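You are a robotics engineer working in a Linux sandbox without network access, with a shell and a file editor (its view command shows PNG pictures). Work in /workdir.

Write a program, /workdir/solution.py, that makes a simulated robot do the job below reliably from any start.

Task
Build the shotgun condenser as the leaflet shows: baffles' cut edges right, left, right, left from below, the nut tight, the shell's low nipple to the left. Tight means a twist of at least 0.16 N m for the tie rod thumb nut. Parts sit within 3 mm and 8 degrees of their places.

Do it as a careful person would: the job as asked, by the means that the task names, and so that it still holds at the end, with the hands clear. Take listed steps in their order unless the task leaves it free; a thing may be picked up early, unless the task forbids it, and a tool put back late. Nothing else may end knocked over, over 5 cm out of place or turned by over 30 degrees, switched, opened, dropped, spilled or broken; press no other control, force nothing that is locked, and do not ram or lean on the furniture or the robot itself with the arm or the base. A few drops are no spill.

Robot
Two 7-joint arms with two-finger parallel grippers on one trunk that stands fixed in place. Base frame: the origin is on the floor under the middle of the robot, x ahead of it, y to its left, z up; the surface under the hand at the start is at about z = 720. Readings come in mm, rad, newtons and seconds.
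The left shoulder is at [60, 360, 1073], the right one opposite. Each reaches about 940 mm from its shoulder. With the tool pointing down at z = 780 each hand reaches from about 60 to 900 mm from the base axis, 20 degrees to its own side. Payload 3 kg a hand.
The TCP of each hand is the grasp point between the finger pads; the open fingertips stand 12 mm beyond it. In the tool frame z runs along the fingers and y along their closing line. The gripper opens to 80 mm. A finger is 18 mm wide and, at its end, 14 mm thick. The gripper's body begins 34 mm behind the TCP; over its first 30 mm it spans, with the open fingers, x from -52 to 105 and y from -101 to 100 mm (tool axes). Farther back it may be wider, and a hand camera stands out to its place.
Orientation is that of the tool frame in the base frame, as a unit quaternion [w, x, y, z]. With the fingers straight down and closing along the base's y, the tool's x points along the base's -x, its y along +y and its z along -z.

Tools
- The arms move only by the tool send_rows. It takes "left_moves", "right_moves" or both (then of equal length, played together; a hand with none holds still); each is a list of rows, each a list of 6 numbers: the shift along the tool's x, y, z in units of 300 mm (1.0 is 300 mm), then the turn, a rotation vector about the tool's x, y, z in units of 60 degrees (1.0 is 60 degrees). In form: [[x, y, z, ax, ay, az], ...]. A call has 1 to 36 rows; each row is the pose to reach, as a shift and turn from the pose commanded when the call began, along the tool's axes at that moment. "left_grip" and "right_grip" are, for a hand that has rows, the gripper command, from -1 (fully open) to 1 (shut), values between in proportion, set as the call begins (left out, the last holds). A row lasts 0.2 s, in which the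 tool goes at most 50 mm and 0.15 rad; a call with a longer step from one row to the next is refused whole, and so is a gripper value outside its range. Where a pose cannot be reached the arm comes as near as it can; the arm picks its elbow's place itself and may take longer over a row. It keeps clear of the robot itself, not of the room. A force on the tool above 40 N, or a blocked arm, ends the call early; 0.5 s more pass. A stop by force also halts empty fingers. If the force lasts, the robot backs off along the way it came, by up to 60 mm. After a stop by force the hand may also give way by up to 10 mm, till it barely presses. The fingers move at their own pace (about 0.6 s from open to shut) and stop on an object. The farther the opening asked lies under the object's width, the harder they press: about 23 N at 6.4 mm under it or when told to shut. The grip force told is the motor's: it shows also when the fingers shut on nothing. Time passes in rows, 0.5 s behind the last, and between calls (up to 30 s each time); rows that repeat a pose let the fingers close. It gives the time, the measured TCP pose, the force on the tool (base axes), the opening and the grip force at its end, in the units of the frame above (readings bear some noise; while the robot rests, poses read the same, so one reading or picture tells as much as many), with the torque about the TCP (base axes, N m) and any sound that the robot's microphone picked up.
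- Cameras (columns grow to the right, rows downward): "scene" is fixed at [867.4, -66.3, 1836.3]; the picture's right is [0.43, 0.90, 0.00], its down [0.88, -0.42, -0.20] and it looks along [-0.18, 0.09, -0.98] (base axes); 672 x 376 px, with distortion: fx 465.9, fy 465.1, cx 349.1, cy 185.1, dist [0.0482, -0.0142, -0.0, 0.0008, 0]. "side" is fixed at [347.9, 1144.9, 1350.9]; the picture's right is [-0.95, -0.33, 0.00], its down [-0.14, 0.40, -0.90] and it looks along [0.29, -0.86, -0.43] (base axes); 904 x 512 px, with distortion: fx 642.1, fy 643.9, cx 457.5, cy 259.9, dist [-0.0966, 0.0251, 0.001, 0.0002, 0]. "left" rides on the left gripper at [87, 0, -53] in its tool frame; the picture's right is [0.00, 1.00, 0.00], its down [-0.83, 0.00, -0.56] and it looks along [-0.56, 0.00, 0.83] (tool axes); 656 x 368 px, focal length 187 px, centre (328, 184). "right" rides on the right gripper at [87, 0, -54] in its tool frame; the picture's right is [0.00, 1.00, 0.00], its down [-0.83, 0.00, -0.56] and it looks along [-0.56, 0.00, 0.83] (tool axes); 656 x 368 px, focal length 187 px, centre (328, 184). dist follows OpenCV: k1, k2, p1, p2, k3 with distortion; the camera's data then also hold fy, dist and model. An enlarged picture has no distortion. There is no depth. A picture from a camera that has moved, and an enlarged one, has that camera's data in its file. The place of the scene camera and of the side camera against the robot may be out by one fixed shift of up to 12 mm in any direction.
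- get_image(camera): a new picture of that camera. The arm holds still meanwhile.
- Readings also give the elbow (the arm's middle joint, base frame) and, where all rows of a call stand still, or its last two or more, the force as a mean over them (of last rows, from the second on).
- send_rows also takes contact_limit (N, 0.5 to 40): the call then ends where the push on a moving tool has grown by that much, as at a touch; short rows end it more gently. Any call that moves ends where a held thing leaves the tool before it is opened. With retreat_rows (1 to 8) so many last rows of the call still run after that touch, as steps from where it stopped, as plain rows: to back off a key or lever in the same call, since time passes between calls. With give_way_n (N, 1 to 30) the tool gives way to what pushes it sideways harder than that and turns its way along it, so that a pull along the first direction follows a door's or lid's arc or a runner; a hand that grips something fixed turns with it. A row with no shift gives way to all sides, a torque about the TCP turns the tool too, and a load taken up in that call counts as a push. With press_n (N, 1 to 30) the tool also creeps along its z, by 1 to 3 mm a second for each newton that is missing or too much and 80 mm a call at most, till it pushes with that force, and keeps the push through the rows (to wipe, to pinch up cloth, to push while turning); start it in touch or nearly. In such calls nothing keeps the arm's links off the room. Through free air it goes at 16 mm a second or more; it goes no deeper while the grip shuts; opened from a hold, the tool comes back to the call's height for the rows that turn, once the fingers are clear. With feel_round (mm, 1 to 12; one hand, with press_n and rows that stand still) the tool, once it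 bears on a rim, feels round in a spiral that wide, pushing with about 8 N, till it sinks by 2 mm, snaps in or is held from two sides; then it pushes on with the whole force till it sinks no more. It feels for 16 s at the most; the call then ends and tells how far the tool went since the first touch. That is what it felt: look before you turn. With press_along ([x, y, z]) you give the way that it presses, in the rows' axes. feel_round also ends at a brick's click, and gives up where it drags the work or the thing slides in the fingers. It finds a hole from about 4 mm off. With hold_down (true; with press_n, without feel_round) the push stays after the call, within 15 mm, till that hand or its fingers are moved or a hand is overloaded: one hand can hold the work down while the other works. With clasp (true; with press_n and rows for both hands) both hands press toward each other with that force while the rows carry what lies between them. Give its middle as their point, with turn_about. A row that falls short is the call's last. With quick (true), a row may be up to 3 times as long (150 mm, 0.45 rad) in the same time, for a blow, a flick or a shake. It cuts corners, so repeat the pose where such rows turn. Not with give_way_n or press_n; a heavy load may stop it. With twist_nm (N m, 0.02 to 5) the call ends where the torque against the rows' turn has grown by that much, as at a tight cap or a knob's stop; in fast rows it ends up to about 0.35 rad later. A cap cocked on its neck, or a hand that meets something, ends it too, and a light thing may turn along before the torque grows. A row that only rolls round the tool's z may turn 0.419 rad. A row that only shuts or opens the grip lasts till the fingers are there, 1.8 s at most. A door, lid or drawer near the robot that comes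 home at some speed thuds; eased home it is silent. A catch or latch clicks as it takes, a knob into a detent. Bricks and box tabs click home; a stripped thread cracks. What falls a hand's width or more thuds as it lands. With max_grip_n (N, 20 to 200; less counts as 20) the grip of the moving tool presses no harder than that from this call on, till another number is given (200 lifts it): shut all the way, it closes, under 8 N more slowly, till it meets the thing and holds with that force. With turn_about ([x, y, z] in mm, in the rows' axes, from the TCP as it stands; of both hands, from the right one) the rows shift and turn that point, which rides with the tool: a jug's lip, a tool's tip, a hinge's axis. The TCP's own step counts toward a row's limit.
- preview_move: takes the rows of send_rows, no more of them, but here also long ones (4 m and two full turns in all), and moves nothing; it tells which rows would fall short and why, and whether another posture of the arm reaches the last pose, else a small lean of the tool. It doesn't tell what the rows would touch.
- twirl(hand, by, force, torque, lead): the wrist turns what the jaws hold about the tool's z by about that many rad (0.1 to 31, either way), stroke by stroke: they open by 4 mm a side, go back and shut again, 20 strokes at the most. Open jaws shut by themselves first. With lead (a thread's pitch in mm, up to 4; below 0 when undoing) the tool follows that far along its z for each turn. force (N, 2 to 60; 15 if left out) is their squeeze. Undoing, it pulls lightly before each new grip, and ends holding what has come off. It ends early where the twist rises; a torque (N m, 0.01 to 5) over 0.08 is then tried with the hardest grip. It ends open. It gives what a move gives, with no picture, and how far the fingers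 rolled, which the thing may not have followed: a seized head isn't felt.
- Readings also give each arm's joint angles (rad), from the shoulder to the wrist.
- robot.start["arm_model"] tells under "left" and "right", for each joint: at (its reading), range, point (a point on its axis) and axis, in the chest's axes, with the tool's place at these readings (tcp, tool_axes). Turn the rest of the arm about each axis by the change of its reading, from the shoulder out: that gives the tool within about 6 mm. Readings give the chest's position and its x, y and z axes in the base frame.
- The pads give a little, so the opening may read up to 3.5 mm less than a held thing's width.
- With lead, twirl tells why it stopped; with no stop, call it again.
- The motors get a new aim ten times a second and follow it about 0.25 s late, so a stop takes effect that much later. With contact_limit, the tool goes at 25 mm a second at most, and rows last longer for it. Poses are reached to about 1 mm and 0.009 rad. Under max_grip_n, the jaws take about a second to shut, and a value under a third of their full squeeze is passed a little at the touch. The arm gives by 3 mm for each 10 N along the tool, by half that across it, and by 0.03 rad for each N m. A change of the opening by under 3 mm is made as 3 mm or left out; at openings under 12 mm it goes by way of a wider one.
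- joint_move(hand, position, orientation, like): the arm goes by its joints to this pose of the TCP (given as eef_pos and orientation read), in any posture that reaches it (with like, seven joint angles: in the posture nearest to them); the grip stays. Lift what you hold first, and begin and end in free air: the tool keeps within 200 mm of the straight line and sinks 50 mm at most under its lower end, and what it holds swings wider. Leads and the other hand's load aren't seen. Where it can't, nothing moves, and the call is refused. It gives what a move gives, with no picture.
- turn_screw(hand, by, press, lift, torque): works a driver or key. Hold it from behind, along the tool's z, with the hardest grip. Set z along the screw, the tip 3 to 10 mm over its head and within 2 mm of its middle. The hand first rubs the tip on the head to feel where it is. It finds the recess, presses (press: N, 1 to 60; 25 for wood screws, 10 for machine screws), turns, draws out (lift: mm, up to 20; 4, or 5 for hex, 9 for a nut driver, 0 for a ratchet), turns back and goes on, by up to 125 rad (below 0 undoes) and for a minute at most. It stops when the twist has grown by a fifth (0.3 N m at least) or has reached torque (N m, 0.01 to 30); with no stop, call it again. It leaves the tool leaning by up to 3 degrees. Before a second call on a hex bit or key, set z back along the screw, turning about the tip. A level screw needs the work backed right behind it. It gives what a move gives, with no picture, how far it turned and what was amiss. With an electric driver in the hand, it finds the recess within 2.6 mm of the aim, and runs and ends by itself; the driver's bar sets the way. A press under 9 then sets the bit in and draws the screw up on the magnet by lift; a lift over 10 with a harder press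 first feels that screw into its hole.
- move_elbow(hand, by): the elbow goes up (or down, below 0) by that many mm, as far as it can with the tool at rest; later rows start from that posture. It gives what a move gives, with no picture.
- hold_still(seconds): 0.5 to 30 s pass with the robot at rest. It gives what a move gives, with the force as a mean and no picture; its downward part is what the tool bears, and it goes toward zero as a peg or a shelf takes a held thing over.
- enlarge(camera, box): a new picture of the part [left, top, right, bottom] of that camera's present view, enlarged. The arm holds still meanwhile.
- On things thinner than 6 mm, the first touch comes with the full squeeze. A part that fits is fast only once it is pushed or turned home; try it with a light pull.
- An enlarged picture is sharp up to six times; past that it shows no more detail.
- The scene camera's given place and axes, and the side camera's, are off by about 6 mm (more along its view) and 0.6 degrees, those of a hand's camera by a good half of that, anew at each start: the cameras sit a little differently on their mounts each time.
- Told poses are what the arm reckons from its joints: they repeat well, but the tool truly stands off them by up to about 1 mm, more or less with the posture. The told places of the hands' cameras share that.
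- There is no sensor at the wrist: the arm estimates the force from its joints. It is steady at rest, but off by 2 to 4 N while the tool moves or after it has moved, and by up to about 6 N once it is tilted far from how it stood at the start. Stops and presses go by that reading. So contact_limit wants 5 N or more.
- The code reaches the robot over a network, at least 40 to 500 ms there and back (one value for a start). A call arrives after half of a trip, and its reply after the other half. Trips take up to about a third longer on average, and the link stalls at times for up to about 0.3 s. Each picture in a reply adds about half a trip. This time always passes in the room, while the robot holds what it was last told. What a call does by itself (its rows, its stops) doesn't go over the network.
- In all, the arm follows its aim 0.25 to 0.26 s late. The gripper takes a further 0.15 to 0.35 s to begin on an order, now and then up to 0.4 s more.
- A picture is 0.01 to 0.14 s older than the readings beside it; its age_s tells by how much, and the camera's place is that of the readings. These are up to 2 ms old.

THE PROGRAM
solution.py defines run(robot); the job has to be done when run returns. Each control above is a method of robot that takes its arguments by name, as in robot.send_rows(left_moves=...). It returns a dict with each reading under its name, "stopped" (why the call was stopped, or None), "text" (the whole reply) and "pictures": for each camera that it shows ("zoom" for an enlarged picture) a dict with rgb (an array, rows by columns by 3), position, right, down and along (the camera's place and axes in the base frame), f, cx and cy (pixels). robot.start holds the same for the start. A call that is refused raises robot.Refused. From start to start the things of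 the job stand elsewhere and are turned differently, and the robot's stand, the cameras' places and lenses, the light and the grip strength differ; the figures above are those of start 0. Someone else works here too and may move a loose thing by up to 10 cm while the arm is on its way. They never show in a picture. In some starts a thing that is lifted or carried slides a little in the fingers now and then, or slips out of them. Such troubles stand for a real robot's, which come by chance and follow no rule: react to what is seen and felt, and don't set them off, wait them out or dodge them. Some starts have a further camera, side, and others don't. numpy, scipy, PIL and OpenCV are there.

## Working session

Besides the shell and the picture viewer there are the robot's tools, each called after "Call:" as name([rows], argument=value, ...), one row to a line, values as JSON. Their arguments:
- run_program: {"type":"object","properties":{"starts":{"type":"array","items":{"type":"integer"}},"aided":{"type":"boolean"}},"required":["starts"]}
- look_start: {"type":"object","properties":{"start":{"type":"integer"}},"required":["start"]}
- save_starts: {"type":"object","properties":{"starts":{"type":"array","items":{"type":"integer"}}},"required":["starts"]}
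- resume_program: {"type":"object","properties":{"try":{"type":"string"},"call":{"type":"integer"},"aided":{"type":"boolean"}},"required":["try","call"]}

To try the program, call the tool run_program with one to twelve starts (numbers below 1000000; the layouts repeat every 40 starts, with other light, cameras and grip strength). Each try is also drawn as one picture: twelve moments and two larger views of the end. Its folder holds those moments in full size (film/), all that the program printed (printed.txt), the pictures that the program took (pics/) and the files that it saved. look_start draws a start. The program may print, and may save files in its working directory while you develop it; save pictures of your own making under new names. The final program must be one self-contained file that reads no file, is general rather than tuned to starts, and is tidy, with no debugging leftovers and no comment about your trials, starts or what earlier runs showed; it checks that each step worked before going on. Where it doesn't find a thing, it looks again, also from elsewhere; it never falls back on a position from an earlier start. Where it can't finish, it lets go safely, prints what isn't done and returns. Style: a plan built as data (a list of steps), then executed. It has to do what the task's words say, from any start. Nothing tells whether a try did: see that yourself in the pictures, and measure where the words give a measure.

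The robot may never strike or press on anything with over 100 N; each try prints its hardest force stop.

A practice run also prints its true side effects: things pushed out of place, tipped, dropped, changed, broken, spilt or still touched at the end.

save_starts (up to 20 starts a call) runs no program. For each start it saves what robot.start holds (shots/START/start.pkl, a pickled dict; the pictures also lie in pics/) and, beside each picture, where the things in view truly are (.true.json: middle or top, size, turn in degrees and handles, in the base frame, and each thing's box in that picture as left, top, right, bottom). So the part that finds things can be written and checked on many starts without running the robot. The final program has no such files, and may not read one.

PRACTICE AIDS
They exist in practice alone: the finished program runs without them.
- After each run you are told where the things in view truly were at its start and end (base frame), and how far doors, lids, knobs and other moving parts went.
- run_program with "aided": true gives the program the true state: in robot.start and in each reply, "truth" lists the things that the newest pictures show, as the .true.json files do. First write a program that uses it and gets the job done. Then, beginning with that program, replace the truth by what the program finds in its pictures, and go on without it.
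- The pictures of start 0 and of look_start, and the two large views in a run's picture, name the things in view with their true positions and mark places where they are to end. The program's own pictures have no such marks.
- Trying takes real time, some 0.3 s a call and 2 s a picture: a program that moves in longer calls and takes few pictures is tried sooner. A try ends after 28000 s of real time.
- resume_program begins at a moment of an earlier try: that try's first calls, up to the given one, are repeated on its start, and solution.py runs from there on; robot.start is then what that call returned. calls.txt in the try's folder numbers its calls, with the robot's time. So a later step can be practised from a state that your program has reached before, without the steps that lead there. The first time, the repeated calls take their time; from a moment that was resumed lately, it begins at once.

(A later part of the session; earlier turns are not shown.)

```bash
cd /workdir && cat src/40_hand.py src/50_holds.py
```

```text
# ---------------------------------------------------------------- the hands

SHOULDERS = {"left": (60, 360, 1073), "right": (60, -360, 1073)}
EASIEST_YAW = {"left": -45, "right": 45}
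WRIST_REACH, WRIST_BACK, WRIST_OFFSET, WRIST_YAW_RANGE = 719.0, 207.0, 88.0, 150.0
TABLE_HEIGHT, FULL_OPENING = 720.0, 80.0


class Mishap(Exception):
    """Something did not go as planned; the step is to be tried again."""


class Hand:
    """An arm with its gripper and camera. Its poses are given in the station's frame."""

    def __init__(self, robot, side):
        self.robot, self.side = robot, side
        self.mount, self.calibrated, self.unreached = np.eye(4), False, []
        self.set_station(shift(z=TABLE_HEIGHT - TABLE_Z))
        self.read(robot.start)
        self.aim = self.measured
        self.lens = robot.start["pictures"][side]
        self.camera_in_tool = inverse(self.measured) @ told_pose(self.lens)

    def read(self, reply):
        w, *xyz = reply[f"{self.side}_orientation"]
        self.measured = shift(*reply[f"{self.side}_eef_pos"])
        self.measured[:3, :3] = Rotation.from_quat([*xyz, w]).as_matrix()
        self.gap = reply[f"{self.side}_finger_gap"]
        self.reply = reply

    def follow(self, reply, aim=None):
        """Takes in a reply; the aim is kept only where the arm has got there."""
        self.read(reply)
        arrived = aim is not None and not reply["stopped"] and np.less(apart(aim, self.measured), (1.8, 1.0)).all()
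        self.aim = aim if arrived else self.measured

    @property
    def pose(self):
        return inverse(self.station) @ self.aim

    @property
    def fingers(self):
        return finger_shape(round(self.gap)).solids.at(self.pose)

    def set_station(self, station):
        self.station, self.shoulder = station, apply(inverse(station), SHOULDERS[self.side])

    def heading(self, position):
        return bearing(position - self.shoulder)

    def yaw_strain(self, pose):
        return wrap(tool_angles(pose)[0] - self.heading(pose[:3, 3]) - EASIEST_YAW[self.side])

    def coordinates(self, pose):
        """Position, yaw, pitch and roll, with the yaw counted within the wrist's range."""
        angles = tool_angles(pose)
        angles[0] = wrap(angles[0], self.heading(pose[:3, 3]) + EASIEST_YAW[self.side])
        return np.r_[pose[:3, 3], angles]

    def reach_left(self, pose):
        """How much farther the arm could stretch at this pose."""
        flange = apply(pose, -WRIST_BACK * Z) - self.shoulder
        along = flange @ pose[:3, 2]
        return WRIST_REACH - np.hypot(along, np.linalg.norm(flange - along * pose[:3, 2]) - WRIST_OFFSET)

    def reaches(self, pose):
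        return (self.reach_left(pose) > 3 and abs(self.yaw_strain(pose)) < WRIST_YAW_RANGE
                and not any(np.less(apart(pose, other), (150, 20)).all() for other in self.unreached))

    def path(self, poses, step, step_angle=7.3):
        """Poses in small steps from the present one through the given ones."""
        corners, steps = [self.coordinates(p) for p in (self.pose, *poses)], []
        for a, b in zip(corners, corners[1:]):
            count = max(np.linalg.norm(b[:3] - a[:3]) / step, np.linalg.norm(b[3:] - a[3:]) / step_angle)
            steps += list(np.linspace(a, b, int(count + 0.9999) + 1)[1:])
        return [shift(*c[:3]) @ tool_turn(*c[3:]) for c in steps or corners[-1:]]

    def rows(self, poses):
        changes = [inverse(self.pose) @ pose for pose in poses]
        return [np.r_[change[:3, 3] / 300, rotation_of(change) / 60].tolist() for change in changes]

    def send(self, rows, opening=None, **options):
        if opening is not None:
            options[f"{self.side}_grip"] = 1 - 2 * min(opening, FULL_OPENING) / FULL_OPENING
        return self.robot.send_rows(**{f"{self.side}_moves": rows}, **options)

    def move(self, *poses, step=45.0, opening=None, feel=None):
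        """Goes through the poses. With feel, a touch of that many N ends the move and is reported."""
        options = {} if feel is None else {"contact_limit": feel}
        while poses:
            steps = self.path(poses, step)
            rows = list(itertools.takewhile(lambda row: np.linalg.norm(row[3:]) < 2.6, self.rows(steps[:36])))
            goal, poses = steps[len(rows) - 1], steps[len(rows):]
            self.follow(self.send(rows, opening, **options), self.station @ goal)
            stopped = self.reply["stopped"]
            if stopped and (feel is None or "left the tool" in stopped):
                raise Mishap(stopped)
            if stopped:
                return True
            if np.greater(apart(self.pose, goal), (3, 2)).any(): note("SHORT", show(goal), show(self.pose), len(poses), self.reply[self.side + "_joint angles"])  #dev
            if np.greater(apart(self.pose, goal), (40, 20) if poses else (5, 3)).any():
                self.unreached.append(goal)
                raise Mishap("the arm fell short")
        return False

    def grip(self, opening):
        """Opens or shuts the fingers; where a force cuts that short, the hand gives way and they go on."""
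        for _ in range(3):
            self.follow(self.send([[0.0] * 6], opening), self.aim)
            if not self.reply["stopped"]:
                return

    def feel_in(self):
        """Feels round for the way down, with a part that bears on a rim."""
        down = -self.pose[2, :3]
        self.follow(self.send([[0.0] * 6] * 3, press_n=10, feel_round=3, press_along=down.tolist()))
        note("FEEL", [l for l in self.reply["text"].splitlines() if not l.startswith(("left", "right", "chest", "clock"))])  #dev

    def look(self, points, blockers, tiles=1):
        """A picture that just shows the points, pieced together from so many enlargements at the most."""
        size = np.array(self.lens["rgb"].shape[1::-1], float)
        local = apply(inverse(self.pose @ self.camera_in_tool @ self.mount), points)
        pixels = (self.lens["cx"], self.lens["cy"]) + self.lens["f"] * local[:, :2] / np.maximum(local[:, 2:], 20)
        low, high = np.clip([pixels.min(0) - 2, pixels.max(0) + 2], 0, size)
        tile = size * np.clip(max((high - low) / size / (1, tiles)), 1 / 6, 0.99)
        count = int(np.clip(np.ceil((high - low)[1] / tile[1] - 0.01), 1, size[1] // tile[1]))
        whole = tile * (1, count)
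        corner = np.clip((low + high - whole) / 2, 0, size - whole)
        boxes = [np.r_[corner + tile * (0, k), corner + tile * (1, k + 1)].tolist() for k in range(count)]
        pictures = [self.robot.enlarge(camera=self.side, box=box)["pictures"]["zoom"] for box in boxes]
        self.tiles = pictures  #dev
        picture = dict(pictures[-1], cy=pictures[0]["cy"], rgb=pieced([p["rgb"] for p in pictures]))
        self.aim = told_pose(picture) @ inverse(self.camera_in_tool)
        return View(picture, self.station, self.mount, blockers + self.fingers)
# ---------------------------------------------------------------- choosing how to hold a part

END_PITCHES = (0, 8, 16, 26, 36, 45, 55, 62, 70)
SIDE_PITCHES = (45, 55, 64, 73, 82, 90, 98, 107, 116, 125, 135, 145)
# How far beside the pads' middle and beyond the TCP the part's axis may lie, with a cost for each.
BITES = [(1.5 * abs(side) + cost, side, bite) for side in (0, 3, -3, 5.5, -5.5)
         for bite, cost in ((4, 0), (7, 4), (9.5, 14))] + [(40, 0, 11.9)]
HEADROOM, RELEASE_GAP = 14.0, 6.0


@functools.lru_cache(maxsize=None)
def hand_shape(opening):
    return finger_shape(opening).joined(PALM)


@functools.lru_cache(maxsize=None)
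def hold_pose(height, pitch, side, bite):
    """The tool's pose when its pads take a part's axis at that height."""
    return shift(z=height) @ tool_turn(0, pitch) @ shift(-side, 0, -bite)


def lowest_point(tool):
    return apply(tool, hand_shape(40).cloud)[:, 2].min()


def overhead(tool, top, kind=None, hold=None):
    """The tool's pose raised till the hand and what it holds pass over the given top."""
    lowest = lowest_point(tool)
    if kind is not None:
        lowest = min(lowest, apply(tool @ inverse(hold), kind.shape.cloud)[:, 2].min())
    return raised(tool, max(0.0, top + HEADROOM - lowest))


def cheapest(options, work_out, bound=np.inf):
    """The best of (cost, option) pairs, where work_out gives an option's further cost and its result."""
    best = None
    for cost, option in sorted(options, key=lambda pair: pair[0]):
        if cost >= bound:
            break
        further, result = work_out(option)
        if cost + further < bound:
            bound, best = cost + further, result
    return (np.inf, None) if best is None else (bound, best)


def crowding(room, tool, opening):
    """A cost for how near the hand comes to other things on its way down to a pose."""
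    gap = 3.0
    if room.solids.distance(apply(tool, hand_shape(round(opening)).cloud[::7])) < 0.8:
        return np.inf
    for height in (0, 12, 40):
        gap = min(gap, room.clearance(hand_shape(round(opening)), raised(tool, height)))
        if gap < 0.8:
            return np.inf
    return 10 * (3 - gap)


def turning(hand, tool):
    return abs(wrap(tool_angles(tool)[0] - hand.heading(tool[:3, 3]))) / 25


@dataclass(eq=False)
class Drop:
    """A way of letting go of a part."""
    target: object
    hold: np.ndarray                # the hold for which it was chosen
    pose: np.ndarray                # the part's pose as it is let go
    rest: np.ndarray                # the pose in which it is then to stay
    run: float                      # how far above its release it may first meet something
    on_touch: bool                  # whether it is pushed down till it bears

    @property
    def tool(self):
        return self.pose @ self.hold

    def with_hold(self, hold):
        """The same for a hold that differs only by a turn about the part's axis."""
        change = self.hold @ inverse(hold)
        return replace(self, hold=hold, pose=self.pose @ change, rest=self.rest @ change)


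@dataclass(eq=False)
class Seat:
    """A part's place in the condenser; the heights are those of its underside."""
    pose: np.ndarray
    entry: float                    # where it first meets something
    releases: tuple                 # where it may be let go, the best first; from above its seat it slides down
    steepest: float = 50.0          # the most that the tool may be pitched
    yaws: tuple = tuple(range(0, 360, 15))
    over_tubes: bool = False
    final, lying, play = True, False, 1.0

    def drops(self, kind, hold):
        if angle_between(hold[:3, 2], -Z) > self.steepest:
            return
        spins = range(0, 360, kind.period) if kind.period else np.subtract(self.yaws, tool_angles(hold)[0])
        for rank, height in enumerate(self.releases):
            for rest in [self.pose @ turn(Z, spin) for spin in spins]:
                pose = raised(rest, height - rest[2, 3])
                yield 6 * rank, Drop(self, hold, pose, rest, self.entry - height, height <= rest[2, 3])

    def aftermath(self, hand, room, part):
        return 0.0


@dataclass(eq=False)
class Stand:
    """A place on the mat where a part can be stood up or laid down, to be taken anew."""
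    pose: np.ndarray
    lying: bool
    final, over_tubes, play = False, False, 2.5

    def drops(self, kind, hold):
        def tilted(angle):
            return resting(kind.shape, turn(Y, angle) @ turn(Z, -tool_angles(hold)[0]) @ shift(*-kind.middle))

        tilts = [side * tilt for tilt in kind.attitudes if 45 < tilt < 135 for side in (1, -1)] if self.lying else [0]
        for tilt, lean in itertools.product(tilts, sorted({kind.lean * share for share in (0, 0.5, -0.5, 1, -1)})):
            pose, rest = tilted(tilt + lean), tilted(tilt)
            if lowest_point(pose @ hold) > 0.8:
                cost = abs(lean) + angle_between((pose @ hold)[:3, 2], -Z) / 4
                for place in [self.pose @ turn(Z, yaw) for yaw in range(0, 360, 30)]:
                    yield cost, Drop(self, hold, place @ pose, place @ rest, 0.0, True)

    def aftermath(self, hand, room, part):
        """A cost for taking the part again from here, by its top."""
        if room.solids.distance(part.cloud + 6 * Z) < 5.5:
            return np.inf
        if not self.lying:
            return 0.0
        tool = shift(*apply(part.pose, part.kind.grips[0] * Z)) @ tool_turn(bearing(part.pose[:2, 2]), -45)
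        tool = raised(tool, max(0.0, 3 - lowest_point(tool)))
        return crowding(room, tool, part.kind.width + 12) + turning(hand, tool) if hand.reaches(tool) else np.inf


@dataclass(eq=False)
class Carry:
    hand: Hand
    part: Part
    hold: np.ndarray                # the tool's pose in the part's frame
    opening: float
    drop: Drop                      # None for a part that is only to be set aside
    twist: float = 0.0              # of the tubes that it is to go over
    mishaps: int = 0

    @property
    def pick(self):
        return self.part.pose @ self.hold


class Chooser:
    """Chooses holds with which a hand can take a part of one kind and bring it to one of the targets."""

    def __init__(self, hand, kind, targets, room, top):
        self.hand, self.kind, self.targets, self.top = hand, kind, targets, top
        self.rooms = {target: room.near(target.pose[:3, 3], 330) for target in targets}
        self.known_drops = {}

    def reaches(self, tool, hold):
        return self.hand.reaches(tool) and self.hand.reaches(overhead(tool, self.top, self.kind, hold))

    def drop(self, hold):
        """The best way of letting go with this hold, as (cost, drop)."""
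        def work_out(drop):
            if not self.reaches(drop.tool, hold):
                return np.inf, None
            room, eye = self.rooms[drop.target], (drop.tool @ self.hand.camera_in_tool)[:3, 3]
            cost = crowding(room, drop.tool, self.kind.width + RELEASE_GAP)
            if cost < np.inf:
                cost += drop.target.aftermath(self.hand, room, Part(self.kind, drop.rest))
                cost += 25 * room.solids.hide(apply(drop.pose, self.kind.shape.cloud[::3]), eye).mean()
            return cost, drop

        options = [(cost + turning(self.hand, drop.tool), drop)
                   for target in self.targets for cost, drop in target.drops(self.kind, hold)]
        return cheapest(options, work_out)

    def styles(self):
        """The holds about the part's x axis, with their costs: on its top, or for laying it down on its side."""
        lying = self.targets[0].lying
        heights, pitches = (self.kind.grips, SIDE_PITCHES) if lying else (self.kind.grips[:1], END_PITCHES)
        for height, pitch, (cost, side, bite) in itertools.product(heights, pitches, BITES):
            cost += abs(height - self.kind.height / 2) / 3 if lying else pitch
            for signed in {pitch, -pitch}:
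                yield cost, (height, signed, side, bite)

    def picks(self, part):
        """The holds that the hand can reach on the part as it lies, with their costs."""
        styles = list(self.styles())
        for pose in part.poses():
            level = bearing(pose[2, :2]) if np.hypot(*pose[2, :2]) > 0.1 and self.kind is not BAFFLE else 0.0
            for spin in np.add(self.kind.spins, level):
                spun_pose = pose @ turn(Z, spin)
                for cost, style in styles if abs(spun_pose[2, 1]) < 0.3 else ():
                    tool = spun_pose @ hold_pose(*style)
                    if tool[2, 2] < -0.6 and self.hand.reaches(tool):
                        lean = angle_between(tool[:3, 2], -Z) / 4 + 30 * abs(spun_pose[2, 1])
                        yield cost + lean + turning(self.hand, tool), (pose, spin, style)

    def carry(self, part, room, bound=np.inf):
        """The best way of taking the part from among the room's other things, as (cost, carry)."""
        kind, room = self.kind, room.near(part.middle, 330)

        def work_out(option):
            pose, spin, style = option
            hold = turn(Z, spin) @ hold_pose(*style)
            key = style, round(spin % kind.period, 1) if kind.period else 0
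            if self.known_drops.get(key, (0,))[0] == np.inf or not self.reaches(pose @ hold, hold):
                return np.inf, None
            gaps = [(0, kind.width + 12), (6, kind.width + 6)]
            cost, opening = cheapest(gaps, lambda gap: (crowding(room, pose @ hold, gap), gap))
            if opening is None or kind.shape.clearance(hand_shape(round(kind.width + 8)), hold) < 0:
                return np.inf, None
            if key not in self.known_drops:
                self.known_drops[key] = self.drop(hold)
            drop_cost, drop = self.known_drops[key]
            return cost + drop_cost, drop and Carry(self.hand, Part(kind, pose), hold, opening, drop.with_hold(hold))

        return cheapest(self.picks(part), work_out, bound)

    def grab(self, part, room, bound=np.inf):
        """The best rough hold across a part, just to set it aside, as (cost, carry)."""
        room, cloud = room.near(part.middle, 330), part.cloud
        deepest = max(cloud[:, 2].min() + 1, part.middle[2] - 12)

        def work_out(option):
            yaw, pitch, lift, margin = option
            tool = shift(*part.middle) @ tool_turn(yaw, pitch)
            across = apply(inverse(tool), cloud)[:, 1]
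            tool = tool @ shift(y=(across.min() + across.max()) / 2)
            tool = raised(tool, deepest + lift - apply(tool, finger_shape(40).cloud)[:, 2].min())
            hold, opening = inverse(part.pose) @ tool, np.ptp(across) + margin
            if opening > FULL_OPENING or not self.reaches(tool, hold) or part.kind.shape.clearance(PALM, hold) < 0:
                return np.inf, None
            cost = crowding(room, tool, opening) + turning(self.hand, tool) + np.ptp(across) / 4
            return cost, Carry(self.hand, Part(part.kind, part.pose), hold, opening, None)

        options = itertools.product(range(0, 360, 15), (0, 16, -16, 36, -36), (0, 2, 5, 9), (12, 6))
        return cheapest([(abs(o[1]) + 14 * o[2] - o[3], o) for o in options], work_out, bound)
```

```bash
cd /workdir && cat src/60_bench.py src/70_work.py
```

```text
# ---------------------------------------------------------------- the bench: looking and moving about

OTHER_SIDE = {"left": "right", "right": "left"}
PARKING = {"left": (380, 450, 1050), "right": (380, -450, 1050)}
FIRST_LOOKOUTS = [(560, -150, 1060), (480, 50, 1060), (660, -300, 1060)]
AREAS = {"left": ((-25, 215), (175, 300)), "right": ((45, -275), (255, 215))}
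OUTSKIRTS = [((-60, 0), (180, 150)), ((240, 0), (130, 150)), ((0, 560), (240, 110)), ((45, -580), (280, 110))]
VANTAGES = [(0, 0, 300), (30, 150, 260), (-40, -150, 260)]
SURE = 0.6


def corners(middle, half, heights=(TABLE_Z, 30)):
    return np.array(list(itertools.product(*zip(np.subtract(middle, half), np.add(middle, half)), heights)), float)


def around(points, margin):
    return np.concatenate([points + margin * way for way in (X, Y, Z, -X, -Y, -Z)])


class Bench:
    """What is known of the parts, and the hand that is at work."""

    def __init__(self, robot):
        self.robot = robot
        self.hands = {side: Hand(robot, side) for side in SHOULDERS}
        self.hand = None
        self.loose, self.built = [], []
        self.carry = None           # the part in the fingers
        self.released = None        # a part let go over its seat, and not yet seen there
        self.lost_at = {}           # for each kind, where a part of it went missing
        self.snags = Shape()        # unseen things that the fingers have met

    @property
    def top(self):
        return max([ROD_TIP_Z] + [part.cloud[:, 2].max() for part in self.built])

    def room(self, without=None):
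        return with_parts(GROUND, [part for part in self.loose + self.built if part is not without])

    def known(self, kind):
        return [part for part in self.loose if part.kind is kind]

    def look(self, points, without=None, tiles=1):
        return self.hand.look(points, self.room(without).solids, tiles)

    def overhead(self, tool):
        load = (self.carry.part.kind, self.carry.hold) if self.carry else ()
        return overhead(tool, self.top, *load)

    def ascent(self):
        """Poses that take the hand straight up, gently at first, till it passes over everything."""
        start = self.hand.pose
        end = self.overhead(start)
        return [raised(start, h) for h in (2, 5, 10, 18, 30) if start[2, 3] + h < end[2, 3]] + [end]

    def travel(self, pose, opening=None):
        """Goes up, over everything, and straight down to the pose."""
        hand = self.hand
        if np.linalg.norm((pose - hand.pose)[:2, 3]) < 25 and apart(hand.pose, pose)[1] < 10:
            return hand.move(pose, opening=opening)
        ascent, arrival = self.ascent(), self.overhead(pose)
        halfway = (hand.coordinates(ascent[-1]) + hand.coordinates(arrival)) / 2
        halfway = self.overhead(shift(*halfway[:3]) @ tool_turn(*halfway[3:]))
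        return hand.move(*ascent, halfway, arrival, pose, opening=opening)

    def within_reach(self, pose):
        """The pose, drawn toward the shoulder as far as it has to be."""
        inward = unit((self.hand.shoulder - pose[:3, 3]) * (1, 1, 0))
        while self.hand.reach_left(pose) < 10:
            pose = shift(*10 * inward) @ pose
        return pose

    def park(self):
        self.travel(inverse(self.hand.station) @ shift(*PARKING[self.hand.side]) @ DOWN, FULL_OPENING)

    def use(self, side):
        """Makes this the hand at work, with the other one out of the way."""
        if self.hand is not self.hands[side]:
            self.hand = self.hands[OTHER_SIDE[side]]
            self.park()
            self.hand = self.hands[side]
        if not self.hand.calibrated:
            self.calibrate()

    def find_base(self):
        """Finds the base roughly, and sets the station's frame there."""
        hand = self.hand
        for lookout in FIRST_LOOKOUTS:
            self.travel(inverse(hand.station) @ shift(*lookout) @ DOWN, FULL_OPENING)
            middle = hand.pose[:2, 3] + (120, 90)
            view = hand.look(corners(middle, (260, 260)), Solids([]))
            poses = [shift(*middle + step) for step in itertools.product((-120, 0, 120), repeat=2)]
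            score, pose = search([view], BASE, poses, grid(2.5, 60, 60), 2.5, most_points=120)[0]
            note("base", score, show(hand.station @ pose))  #dev
            if score > 0.5:
                return hand.set_station(hand.station @ pose)
        raise Mishap("the base is not to be seen")

    def calibrate(self):
        """Looks at the base from several sides, to learn where it is and how the camera sits."""
        hand, other = self.hand, self.hands[OTHER_SIDE[self.hand.side]]
        if not other.calibrated:
            self.find_base()
        heading, views = hand.heading(np.zeros(3)), []
        for yaw, pitch, back in ((65, 0, 60), (0, -30, 130), (-65, 0, 60), (0, 25, 50)):
            position = apply(turn(Z, heading), (-back - abs(yaw) / 5, -yaw / 2.5, 200))
            self.travel(self.within_reach(shift(*position) @ tool_turn(heading + yaw, pitch)), FULL_OPENING)
            views.append(hand.look(corners((0, 0), (65, 95)), with_parts(Shape(), self.built).solids))
        pose, mount = calibrate(views, np.eye(4))
        note("calibrated", hand.side, show(hand.station @ pose), show(mount), quality(views, BASE, pose))  #dev
        if quality(views, BASE, pose) < 0.5:
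            raise Mishap("the pictures of the base do not agree")
        hand.set_station(hand.station @ pose)
        hand.mount, hand.calibrated = mount, True
        if not other.calibrated:
            other.set_station(hand.station)

    def confirm(self, part):
        """Looks closely at a part that is thought to lie somewhere; corrects its pose if it is there."""
        view = self.look(around(part.cloud, 12), without=part)
        score, seen = identified(view, part)
        note("confirm", part.kind.name, score, show(part.pose), "->", show(seen.pose))  #dev
        if score < SURE:
            return False
        part.pose = seen.pose
        return True

    def is_new(self, part):
        return with_parts(BASE, self.loose + self.built).solids.distance(part.middle[None]) > 0.5

    def scan(self, kind, wanted, area, vantage):
        """Looks over an area, from a vantage, till the wanted number of parts of a kind is known."""
        middle, half = np.array(area, float)
        if self.hand is None or abs(middle[1]) > 150:
            self.use("left" if middle[1] > 0 else "right")
        self.travel(self.within_reach(shift(middle[0] - half[0] + 150, middle[1]) @ shift(*vantage) @ DOWN),
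                    FULL_OPENING)
        for home in kind.homes:
            part = Part(kind, home)
            if (abs(part.middle[:2] - middle) < half).all() and self.is_new(part) and self.confirm(part):
                self.loose.append(part)
        if len(self.known(kind)) >= wanted:
            return
        cells, size = pieces(middle, half, np.multiply(kind.tolerance, (75, 125)))
        views = [self.look(corners(cell, size + 5 + kind.height / 3)) for cell in cells]
        for tilts in (list(kind.attitudes)[:1], list(kind.attitudes)[1:]):
            found = []
            for view, cell in zip(views, cells):
                view.blockers += with_parts(Shape(), self.known(kind)).solids
                found += leads(view, kind, cell, size, tilts)
            found = [match for match in sorted(found, key=lambda match: -match[0]) if match[0] > 0.4]
            note("leads", kind.name, tilts, [(round(a, 2), p.middle.round().astype(int).tolist()) for a, p in found[:8]])  #dev
            for _, part in found[:wanted + 3]:
                if self.is_new(part) and self.confirm(part) and self.is_new(part):
                    self.loose.append(part)
                    if len(self.known(kind)) >= wanted:
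                        return

    def find(self, kind, wanted, side):
        """Looks for parts of a kind from more and more places; the later ones only if none is known."""
        places = [(AREAS[side], vantage) for vantage in VANTAGES]
        if kind in self.lost_at:
            area = self.lost_at.pop(kind)[:2], (150, 150)
            near = [(area, vantage) for vantage in VANTAGES]
            places = near[:2] + places[:1] + near[2:] + places[1:]
        places += [(area, vantage) for vantage in VANTAGES for area in OUTSKIRTS + [AREAS[OTHER_SIDE[side]]]]
        for k, (area, vantage) in enumerate(places):
            if len(self.known(kind)) >= (wanted if k < 3 else 1):
                return
            self.scan(kind, wanted, area, vantage)
        if not self.known(kind):
            raise Mishap(f"no {kind.name} is to be seen")
# ---------------------------------------------------------------- taking parts and putting them on

LOOK_HEIGHT, HOVER, OVERTRAVEL, TOUCH, PUSH = 45.0, 7.0, 2.5, 8.0, 12.0
SEAT_TOLERANCE = (2.2, 5.0)
COLLAR = Shape.circle(42, 20, 12)[0]
FREE_PLACES = [(-125, y) for y in (-120, 120, 0, -230, 230)] + [(30, -140), (45, 135)]
UPRIGHT_STANDS, LYING_STANDS = ([Stand(shift(*place), lying) for place in FREE_PLACES] for lying in (False, True))


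class Work(Bench):
    """The handling of single parts."""

    def choose(self, step, parts):
        """The handiest of the parts and the way to carry it: to its seat, or else to where it can be taken better."""
        for targets in ([step.seat], UPRIGHT_STANDS, LYING_STANDS, []):
            least, best = np.inf, None
            for side, extra in ((step.side, 0), (OTHER_SIDE[step.side], 45)):
                chooser = Chooser(self.hands[side], step.kind, targets, self.room(), self.top)
                for part in parts:
                    if targets is LYING_STANDS and part.tilt < 45:
                        continue
                    others = with_parts(Shape(), [other for other in self.loose if other is not part])
                    bonus = 15 * (others.solids.distance(part.cloud) < 25)
                    way = chooser.carry if targets else chooser.grab
                    cost, carry = way(part, self.room(part).joined(self.snags), least - extra + bonus)
                    if carry:
                        least, best = cost + extra - bonus, (part, carry)
            if best:
                note_choice(least, *best)  #dev
                return best
        self.snags = Shape()
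        raise Mishap(f"no hold on a {step.kind.name} is to be had")

    def take(self, step):
        """Picks up a part for the step, after a last look at it."""
        on_rod = [part for part in self.known(step.kind) if np.hypot(*part.middle[:2]) < 20]
        part, carry = self.choose(step, on_rod or self.known(step.kind))
        for _ in range(4):
            self.use(carry.hand.side)
            self.travel(raised(carry.pick, LOOK_HEIGHT), carry.opening)
            before = part.pose
            if not on_rod and not self.confirm(part):
                self.loose.remove(part)
                self.lost_at[step.kind] = part.middle
                raise Mishap(f"the {step.kind.name} is no longer where it was")
            if np.less(apart(before, part.pose), (2, 3)).all():
                carry.part.pose = part.pose @ inverse(before) @ carry.part.pose
                return self.close_on(part, carry)
            part, carry = self.choose(step, [part])
            way_left = apart(raised(carry.pick, LOOK_HEIGHT), self.hand.pose)
            if carry.hand is self.hand and np.less(way_left, (25, 10)).all():
                return self.close_on(part, carry)
        raise Mishap(f"the pictures of the {step.kind.name} do not agree")

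    def close_on(self, part, carry):
        """Goes down around the part and shuts the fingers; for a thin part, the tips feel for the ground."""
        hand, pick = self.hand, carry.pick
        thin = part.kind is BAFFLE and GROUND.solids.distance(apply(pick, finger_shape(round(carry.opening)).cloud)) < 2
        heights = (LOOK_HEIGHT - 5, 4, 3, 2, 1, 0, -1, -2, -3, -4) if thin else (LOOK_HEIGHT - 5, 4, 0)
        touched = hand.move(*[raised(pick, h) for h in heights], opening=carry.opening, feel=TOUCH)
        if thin and touched: note("floor", (hand.pose - pick)[2, 3], hand.reply[hand.side + "_force"])  #dev
        if touched and (hand.pose - pick)[2, 3] > (1.8 if thin else 3):
            self.snags = self.snags.joined(snag_shape(carry.opening), hand.pose)
            raise Mishap("the fingers met something on their way down")
        hand.grip(0)
        note("gap", hand.gap, hand.reply[hand.side + "_finger_force"])  #dev
        if hand.gap < 1.5:
            hand.grip(carry.opening)
            raise Mishap("the fingers closed on nothing")
        if not -3.6 < hand.gap - part.kind.width < 1.5:
            carry.drop = None
        self.loose.remove(part)
        self.carry, self.snags = carry, Shape()

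    @property
    def held(self):
        return Part(self.carry.part.kind, self.hand.pose @ inverse(self.carry.hold))

    def observe(self):
        """Sees the held part, and over a seat the base with it; corrects the hold and gives the base's pose."""
        carry, target = self.carry, self.carry.drop.target
        for margin in (5, 40):
            points = around(self.held.cloud, margin)
            view = self.look(np.concatenate([points, COLLAR]) if target.final else points, tiles=3)
            score, seen = in_fingers(view, self.held, self.hand.pose)
            LOG[-1]["extra"].update(held=(seen.kind.name, seen.pose), prior=self.held.pose)  #dev
            if score > 0.42:
                break
        else:
            raise Mishap("the part is not to be seen in the fingers")
        carry.hold = inverse(seen.pose) @ self.hand.pose
        if not target.final:
            return np.eye(4)
        base = self.base_pose(view, seen)
        if target.over_tubes and seen.pose[2, 3] > TUBE_TOP_Z + 5:
            view.blockers = seen.kind.shape.solids.at(seen.pose) + self.hand.fingers
            score, angle = bundle_twist(view, base)
            note("twist", score, angle)  #dev
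            if score > 0.35:
                carry.twist = angle if abs(angle) > 2.5 else 0.0
        return base

    def base_pose(self, view, part):
        """Where the base stands against the hand in this posture."""
        blockers = view.blockers
        view.blockers = with_parts(Shape(), self.loose + self.built + [part]).solids + self.hand.fingers
        pose = refine([view], BASE, np.eye(4), (0.7, 0.7, 0.5, 0.07, 0.07, 0.15), shift(z=PLUG_Z), 2.0)
        note("base", quality([view], BASE, pose), (apply(pose, 140 * Z) - 140 * Z), rotation_of(pose))  #dev
        LOG[-1]["extra"]["assembly"] = pose  #dev
        view.blockers = blockers
        return pose

    def replan(self, seat):
        """Chooses anew how to let go, for the hold as it now is."""
        carry = self.carry
        for targets in ([seat], UPRIGHT_STANDS, LYING_STANDS):
            carry.drop = Chooser(self.hand, carry.part.kind, targets, self.room(), self.top).drop(carry.hold)[1]
            if carry.drop:
                note("replan", tool_angles(carry.drop.tool), show(carry.drop.pose), carry.drop.target.final)  #dev
                return self.travel(self.overhead(carry.drop.tool))
        raise Mishap("the part cannot be put down well as it is held")

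    def align(self, seat):
        """Brings the held part squarely over its place; gives the tool's pose for letting go."""
        carry = self.carry
        self.travel(self.overhead(carry.drop.pose @ carry.hold))
        for _ in range(10):
            base, drop, held = self.observe(), carry.drop, self.held
            play = drop.target.play
            if np.greater(apart(drop.hold, carry.hold), (3 * play, 4 + play)).any():
                self.replan(seat)
                continue
            goal = base @ turn(Z, carry.twist * drop.target.over_tubes) @ drop.pose
            hover = raised(goal, drop.run + HOVER)
            offset = (held.pose - hover)[:3, 3]
            note("miss", offset, rotation_of(held.pose @ inverse(hover)))  #dev
            if np.hypot(*offset[:2]) < 1.5 * play and -3 < offset[2] < 10 and apart(held.pose, hover)[1] < 1.5 * play:
                return goal @ carry.hold
            self.hand.move(raised(hover @ carry.hold, max(offset[2], 6)), hover @ carry.hold, step=30)
        raise Mishap("the part does not keep still over its place")

    def lower(self, seat):
        """Lowers the held part onto its place, and sees that it has got there."""
        hand, carry, release = self.hand, self.carry, self.align(seat)
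        drop = carry.drop
        depth = OVERTRAVEL * drop.on_touch
        heights = [*np.arange(drop.run + HOVER - 2, -depth, -2.0), -depth]
        hand.move(*[raised(release, h) for h in heights], step=5, feel=PUSH)
        note("lowered", hand.pose[2, 3] - release[2, 3], hand.reply[hand.side + "_force"])  #dev
        if drop.on_touch and drop.target.final and (hand.pose - release)[2, 3] > 2.5:
            hand.feel_in()
        if carry.twist and drop.target.over_tubes and (hand.pose - release)[2, 3] < 2.5:
            hand.move(*[turn(Z, -carry.twist * share) @ hand.pose for share in (0.25, 0.5, 0.75, 1)])
        pose = inverse(self.observe()) @ self.held.pose
        offset, play = (pose - drop.pose)[:3, 3], drop.target.play
        note("before release", offset, rotation_of(pose @ inverse(drop.pose)))  #dev
        if np.hypot(*offset[:2]) > 2.5 * play or offset[2] > 3 * play or angle_between(pose[:3, 2], drop.pose[:3, 2]) > 7:
            raise Mishap("the part has not gone on")

    def let_go(self):
        """Opens the fingers and rises."""
        hand, drop, kind = self.hand, self.carry.drop, self.carry.part.kind
        hand.grip(kind.width + RELEASE_GAP)
        self.carry = None
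        if drop.target.final:
            self.released = Part(kind, drop.rest)
        else:
            self.loose.append(Part(kind, drop.rest))
        self.rise()

    def rise(self):
        self.hand.move(*[raised(self.hand.pose, h) for h in (3, 8, 16, 25)])

    def seen_on_rod(self, part, highest):
        """Where between its seat and the given height the part is seen, as (quality, pose)."""
        shape, way = part.kind.shape, highest - part.pose[2, 3]
        view = self.look(np.concatenate([around(part.cloud, 5), around(part.cloud + way * Z, 5), COLLAR]), part, tiles=3)
        base = self.base_pose(view, part)
        poses = [base @ raised(part.pose, h) for h in np.arange(-3, way + 3)]
        best = search([view], shape, poses, np.zeros((1, 3)), 0.6, most_points=999)[0][1]
        spread = (0.4, 0.4, 1.5, 1.5, 1.5, 3)
        fits = [refine([view], shape, pose, spread, reach=1.5) for pose in (base @ part.pose, best)]
        scores = [quality([view], shape, fit) for fit in fits]
        note("seat", *[f"{s:.2f}{show(inverse(base @ part.pose) @ f)}" for s, f in zip(scores, fits)])  #dev
        k = int(scores[1] > scores[0] + 0.15)
        LOG[-1]["extra"].update(held=(part.kind.name, fits[k]), prior=base @ part.pose)  #dev
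        return scores[k], inverse(base) @ fits[k]

    def inspect(self, part, highest):
        """The best sight of a part that should be on its seat, from more sides if need be, as (quality, pose)."""
        above = self.overhead(shift(z=ROD_TIP_Z) @ tool_turn(90 * round(tool_angles(self.hand.pose)[0] / 90), 8))
        others = [turn(Z, swing) @ above for swing in (90, -90, 180, 0)]
        sights = [self.seen_on_rod(part, highest)]
        for pose in [pose for pose in others if self.hand.reaches(pose)][:2]:
            if sights[-1][0] > 0.45 and np.less(apart(sights[-1][1], part.pose), SEAT_TOLERANCE).all():
                return sights[-1]
            self.travel(pose)
            sights.append(self.seen_on_rod(part, highest))
        return max(sights, key=lambda sight: sight[0])

    def check_seat(self, seat):
        """Tells whether the part that was let go has come to its seat; if not, it is loose again."""
        part = self.released
        score, pose = self.inspect(part, max(seat.releases))
        self.released = None
        stuck = (pose - part.pose)[2, 3] > SEAT_TOLERANCE[0]
        if score < 0.3:
            self.lost_at[part.kind] = part.middle
            raise Mishap(f"the {part.kind.name} is not on its seat")
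        if stuck and score > 0.45 and pose[2, 3] + part.kind.grips[0] > ROD_TIP_Z - 36:
            self.loose.append(Part(part.kind, pose))
            raise Mishap(f"the {part.kind.name} has stuck above its seat")
        if stuck: note("SEAT DOUBT")  #dev
        self.built.append(part)
        return True

    def set_aside(self):
        """Puts the held part down by feel on a free place of the mat, however it hangs in the fingers."""
        hand, room, held = self.hand, self.room(), self.held
        self.hand.move(*self.ascent())
        outline = hand_shape(round(hand.gap + 12)).joined(held.kind.shape, inverse(self.carry.hold))

        def down_at(place, swing):
            tool = shift(*place) @ turn(Z, swing) @ shift(*-held.middle) @ hand.pose
            return resting(outline, tool)

        def merit(tool):
            reached = hand.reaches(tool) and hand.reaches(self.overhead(tool))
            return 100 * reached + min(room.clearance(outline, raised(tool, 12)), 11) - turning(hand, tool) / 10

        tool = max([down_at(place, swing) for place in FREE_PLACES for swing in range(0, 360, 45)], key=merit)
        self.travel(raised(tool, 60))
        hand.move(raised(tool, 12), *[raised(tool, h) for h in range(10, -20, -2)], feel=TOUCH)
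        self.lost_at[held.kind] = self.held.middle
        hand.grip(hand.gap + 12)
        self.carry = None
        self.rise()

    def recover(self):
        """Takes the hand up out of trouble, and notes a part that has got away."""
        hand, carry = self.hand, self.carry
        if carry:
            hand.grip(0)
            carry.mishaps += 1
            if hand.gap < 1.5:
                if carry.drop and carry.drop.target.final and np.hypot(*self.held.middle[:2]) < 25:
                    self.released = Part(carry.part.kind, carry.drop.rest)
                else:
                    self.lost_at[carry.part.kind] = self.held.middle
                self.carry = None
            elif carry.mishaps > 2 or abs(hand.gap - carry.part.kind.width) > 4:
                carry.drop = None
        hand.move(*self.ascent())
```

```bash
cd /workdir && cat src/80_plan.py src/dev_log.py build.py t12.py dev.py ed.py; ls; ls runs | tail -30
```

```text
# ---------------------------------------------------------------- the plan

ATTEMPTS = 12
CONE_OVERLAP = 15.8
THREAD_PITCH, THREAD_RUN, NUT_TORQUE = 0.8, 5.5, 0.25


@dataclass(eq=False)
class Step:
    name: str
    action: str
    side: str
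    kind: Kind = None
    seat: Seat = None


def build_plan():
    """The leaflet's steps, in its order."""
    plan = [Step("look over the right side", "survey", "right"), Step("look over the left side", "survey", "left")]
    for k, hole in enumerate(HOLES, 1):
        seat = Seat(shift(*hole, SEAT_Z), PLUG_Z, (SEAT_Z, SEAT_Z + 3, SEAT_Z + 6), steepest=90)
        plan.append(Step(f"tube {k}", "fit", "left", TUBE, seat))
    height = PLUG_Z
    for k, cut in enumerate(("right", "left", "right", "left", None), 1):
        releases = (ROD_TIP_Z - 11, ROD_TIP_Z - 8, ROD_TIP_Z - 6)
        seat = Seat(shift(z=height), ROD_TIP_Z, releases, yaws=(0, 90, 180, 270))
        plan.append(Step(f"spacer {k}", "fit", "left", SPACER, seat))
        height += SPACER_HEIGHT
        if cut:
            pose = shift(z=height) @ turn(Z, 0 if cut == "left" else 180)
            seat = Seat(pose, ROD_TIP_Z, (TUBE_TOP_Z - 14, TUBE_TOP_Z - 9), over_tubes=True)
            plan.append(Step(f"baffle {k}, cut edge {cut}", "fit", "left", BAFFLE, seat))
            height += BAFFLE_THICKNESS
    plan.append(Step("tube sheet", "fit", "right", SHEET, Seat(shift(z=height), ROD_TIP_Z, (height,), over_tubes=True)))
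    height += SHEET_THICKNESS
    start = height + THREAD_RUN
    plan.append(Step("thumb nut on the rod", "fit", "right", NUT, Seat(shift(z=start - 0.3), ROD_TIP_Z, (start,))))
    plan.append(Step("thumb nut tight", "tighten", "right", seat=Seat(shift(z=height), ROD_TIP_Z, (start,))))
    seat = Seat(shift(z=SEAT_Z), ROD_TIP_Z - 9, (SEAT_Z,), steepest=28)
    plan.append(Step("shell, low nipple left", "fit", "right", SHELL, seat))
    height = SEAT_Z + SHELL_LENGTH - CONE_OVERLAP
    plan.append(Step("cone", "fit", "right", CONE, Seat(shift(z=height), ROD_TIP_Z, (height,), steepest=28)))
    return plan


class Job(Work):
    """Carries out a plan. Each action tells whether its step is done."""

    def __init__(self, robot, plan):
        super().__init__(robot)
        self.to_do = list(plan)
        self.troubled = False

    def needed(self, kind):
        return sum(step.kind is kind for step in self.to_do)

    def survey(self, step):
        self.use(step.side)
        kinds = {later.kind for later in self.to_do if later.kind and later.side == step.side}
        for kind in sorted(kinds, key=lambda kind: (-len(kind.homes), -kind.height)):
            self.scan(kind, self.needed(kind), AREAS[step.side], VANTAGES[0])
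        return True

    def fit(self, step):
        if not self.carry and not self.released:
            if step.kind in self.lost_at or not self.known(step.kind):
                self.find(step.kind, self.needed(step.kind), step.side)
            self.take(step)
            inject(self, step)  #dev
        if self.carry and self.carry.drop:
            self.lower(step.seat)
            self.let_go()
        elif self.carry:
            self.set_aside()
        return self.released is not None and self.check_seat(step.seat)

    def over_nut(self, side):
        """Takes a hand over the nut, as upright as its reach allows; gives the tool's turn."""
        for lean, hand in itertools.product(range(7), (self.hands[side], self.hands[OTHER_SIDE[side]])):
            attitude = tool_turn(hand.heading(np.zeros(3)), lean)
            above = self.overhead(shift(z=ROD_TIP_Z) @ attitude)
            if hand.reaches(above):
                self.use(hand.side)
                self.travel(above, NUT.width + 12)
                return attitude
        raise Mishap("the nut is out of reach")

    def tighten(self, step):
        """Runs the nut down its thread till the twist rises, and sees that it bears on the tube sheet."""
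        nut, highest = self.built[-1], max(step.seat.releases)
        attitude, hand = self.over_nut(step.side), self.hand
        nut.pose = step.seat.pose
        view = self.look(np.concatenate([around(nut.cloud, 12), COLLAR]), nut, tiles=3)
        tool = self.base_pose(view, nut) @ raised(nut.pose, THREAD_RUN + NUT.grips[0]) @ attitude @ shift(z=-7)
        if hand.move(raised(tool, 16), raised(tool, 4), tool, feel=TOUCH):
            raise Mishap("the fingers met something on their way down")
        for _ in range(5):
            hand.follow(self.robot.twirl(hand=hand.side, by=31, force=15, torque=NUT_TORQUE, lead=THREAD_PITCH))
            note("twirl", show(hand.pose), hand.gap, told(hand.reply))  #dev
            if hand.reply["stopped"]:
                break
        nut_test(self, nut)  #dev
        hand.grip(NUT.width + 12)
        self.rise()
        score, pose = self.inspect(nut, highest)
        if score < 0.3 or (pose - nut.pose)[2, 3] > 1.2:
            raise Mishap("the nut is not down on the tube sheet")
        return True

    def withdraw(self, step):
        """Puts down whatever is still held and takes the hand away."""
        if self.carry:
            self.set_aside()
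        self.park()
        return True

    def perform(self, step):
        """Tries a step till it is done, or too often."""
        for _ in range(ATTEMPTS):
            try:
                if self.troubled:
                    self.recover()
                    self.troubled = False
                if getattr(self, step.action)(step):
                    return True
            except (Mishap, self.robot.Refused) as mishap:
                print(f"{step.name}: {mishap}")
                note("MISHAP", mishap)  #dev
                self.troubled = True
        return False


def run(robot):
    robot = Spy(robot)  #dev
    job = Job(robot, build_plan())
    prepare(job)  #dev
    while job.to_do:
        note("STEP", job.to_do[0].name); TAG[0] = job.to_do[0].name; save_state(job)  #dev
        if not job.perform(job.to_do[0]):
            break
        job.to_do.pop(0)
    job.perform(Step("hands clear", "withdraw", job.hand.side))
    print("Not done: " + ", ".join(step.name for step in job.to_do) if job.to_do else "Done.")
import pickle, time
np.set_printoptions(precision=2, suppress=True, linewidth=170)
LOG = []; NOTES = open("notes.txt", "w"); TAG = [""]; CLOCK = [0.0]; CALLS = [0]
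def note(*a):
    print("%6.1f c%d p%d" % (CLOCK[0], CALLS[0], len(LOG) - 1), *[round(float(x), 2) if isinstance(x, (float, np.floating)) else '[' + ' '.join('%.2f' % y for y in x) + ']' if isinstance(x, np.ndarray) else x for x in a], file=NOTES, flush=True)
def show(p): return '[' + ' '.join('%.1f' % x for x in np.r_[p[:3, 3], rotation_of(p)]) + ']'
_look = Hand.look
def _logged(self, points, blockers, *a, **k):
    v = _look(self, points, blockers, *a, **k)
    LOG.append(dict(tag=TAG[0], side=self.side, station=self.station, mount=self.mount, pose=self.pose, gap=self.gap, blockers=v.blockers.members, extra={}, count=len(self.tiles)))
    if len(self.tiles) > 1 and apart(told_pose(self.tiles[0]), told_pose(self.tiles[-1]))[0] > 0.45: note('TILES', self.tiles[0]['cy'] - self.tiles[1]['cy'], apart(told_pose(self.tiles[0]), told_pose(self.tiles[-1])))
    pickle.dump(LOG, open("log.pkl", "wb"))
    return v
Hand.look = _logged
class Spy:
    def __init__(s, r): s.r = r; s.start = r.start; s.Refused = r.Refused
    def __getattr__(s, n):
        f = getattr(s.r, n)
        def g(**k):
            r = f(**k); CALLS[0] += 1; CLOCK[0] = r.get("clock") or CLOCK[0]
            if "sound" in r.get("text", ""): note("SOUND", [l for l in r["text"].splitlines() if "sound" in l])
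            if r.get("stopped"): note("STOP", n, r["stopped"][:70])
            return r
        return g

STATES = {}
T0 = time.time()
def save_state(job):
    note("wall", time.time() - T0, "cpu", time.process_time())
    STATES[CALLS[0]] = dict(step=job.to_do[0].name, side=job.hand and job.hand.side, loose=[(p.kind.name, p.pose) for p in job.loose], built=[(p.kind.name, p.pose) for p in job.built],
        hands={k: dict(station=h.station, mount=h.mount, calibrated=h.calibrated, camera_in_tool=h.camera_in_tool) for k, h in job.hands.items()})
    pickle.dump(STATES, open("states.pkl", "wb")); pickle.dump(LOG, open("log.pkl", "wb"))

def told(r): return [l for l in r["text"].splitlines() if not l.startswith(("left", "right", "chest", "clock", "stops so far"))]
def note_choice(cost, part, c):
    d = c.drop
    note("choose", cost, c.hand.side, show(part.pose), "pick", tool_angles(c.pick).round(), "hold", c.hold[:3, 3].round(1), round(tool_angles(c.hold)[1]), "open", c.opening,
         *(("drop", tool_angles(d.tool).round(), d.pose[:3, 3].round(1), "seat" if d.target.final else "lying" if d.target.lying else "upright", round(angle_between(d.pose[:3, 2], Z))) if d else ("GRAB",)))
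def prepare(job): pass
def inject(job, step): pass
def nut_test(job, nut): pass
import sys,glob,re
parts=sorted(glob.glob('src/[0-9]*.py'))
text='\n'.join(open(p).read().rstrip('\n')+'\n\n' for p in parts).rstrip('\n')+'\n'
if sys.argv[1:]==['final']:
    text=''.join(l for l in text.splitlines(True) if not l.rstrip().endswith('#dev'))
else:
    for n in ['dev_log']+sys.argv[1:]: text+='\n'+open(f'src/{n}.py').read()
open('solution.py','w').write(text); compile(text,'solution.py','exec'); print(len(text.splitlines()),'lines')
from dev import *
import re
from multiprocessing import Pool
KINDS={k.name:k for k in (TUBE,SPACER,BAFFLE,SHEET,NUT,SHELL,CONE)}
def one(d):
    r=Run(d); res={}
    for l in open(d+'/notes.txt'):
        m=re.match(r'\s*\S+ c\d+ p(\d+) confirm (.*) ([\d.]+) \[.*-> \[(.*)\]',l)
        if not m or float(m[3])<0.65: continue
        k=int(m[1]); kind=KINDS[m[2]]; p=Part(kind,twist(np.array(m[4].split(),float))); v=r.view(k)
        res.setdefault(kind.name,[]).append((round(warm_share(v,p),2),round(shown_share(v,p,kind.plain or kind.shape),2),k))
    return d[5:]+' '+' '.join(f"{n}:{min(v)[0]}(p{min(v)[2]})/{min(x[1] for x in v)}" for n,v in res.items())
if __name__=='__main__':
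    for l in Pool(2).imap(one,sorted(glob.glob('runs/01[12]_*'))): print(l)
import glob,json,pickle,time,sys
import numpy as np, cv2
from montage import montage
exec(''.join(open(p).read()+'\n' for p in sorted(glob.glob('src/[0-9]*.py'))))
np.set_printoptions(precision=2,suppress=True,linewidth=170)
def show(p): return np.r_[p[:3, 3], rotation_of(p)].round(1)
def note(*a): pass
class Run:
    def __init__(s,d):
        s.d=d if d.startswith('runs') else sorted(glob.glob(f'runs/*_start{d}'))[-1]
        s.log=pickle.load(open(s.d+'/log.pkl','rb')); s.files=sorted(glob.glob(s.d+'/pics/*_zoom.png'),key=lambda f:int(f.split('/')[-1].split('_')[0]))
    def span(s,k):
        a=sum(l.get('count',1) for l in s.log[:k]); return s.files[a:a+s.log[k].get('count',1)]
    def pic(s,k):
        F=s.span(k); p=json.load(open(F[-1][:-3]+'json')); p['cy']=json.load(open(F[0][:-3]+'json'))['cy']; p['rgb']=s.img(k)[:,:,::-1].copy(); return p
    def view(s,k):
        l=s.log[k]; return View(s.pic(k),l['station'],l['mount'],Solids(l['blockers']))
    def img(s,k): return pieced([cv2.imread(f) for f in s.span(k)]).clip(0,255).astype(np.uint8)
def overlay(im,v,shape,pose,col=(255,0,0),k=1):
    for p in v.outline(shape,pose)[1]:
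        if abs(p).max()<4000: cv2.circle(im,(int((p[0]+.5)*k*8-4),int((p[1]+.5)*k*8-4)),7,col,-1,cv2.LINE_AA,3)
    return im
def sub(path, old, new, count=1):
    path='src/'+path if not path.startswith('src/') else path
    t=open(path).read()
    assert old in t, (path, old)
    open(path,'w').write(t.replace(old,new,count))
def between(path, a, b, new):
    path='src/'+path if not path.startswith('src/') else path
    t=open(path).read()
    i=t.index(a); j=t.index(b,i) if b else len(t)
    open(path,'w').write(t[:i]+new+t[j:])
bak
build.py
cam5.npy
dev.py
dims.py
ed.py
g1.py
g2.py
g3.py
g4.py
geo.py
montage.py
ov.py
pics
runs
shots
show.py
solution.py
src
start0
t1.py
t10.py
t11.py
t12.py
t2.py
t3.py
t4.py
t5.py
t6.py
t7.py
t8.py
t9.py
tr.py
v
x5.npy
003_start1
004_start1
005_start1
006_start1
007_start1
008_start1
009_start16
009_start19
009_start23
009_start4
010_start2
010_start3
011_start0
011_start2
011_start3
012_start0
012_start1
012_start10
012_start16
012_start17
012_start19
012_start21
012_start23
012_start4
012_start5
012_start6
012_start7
```

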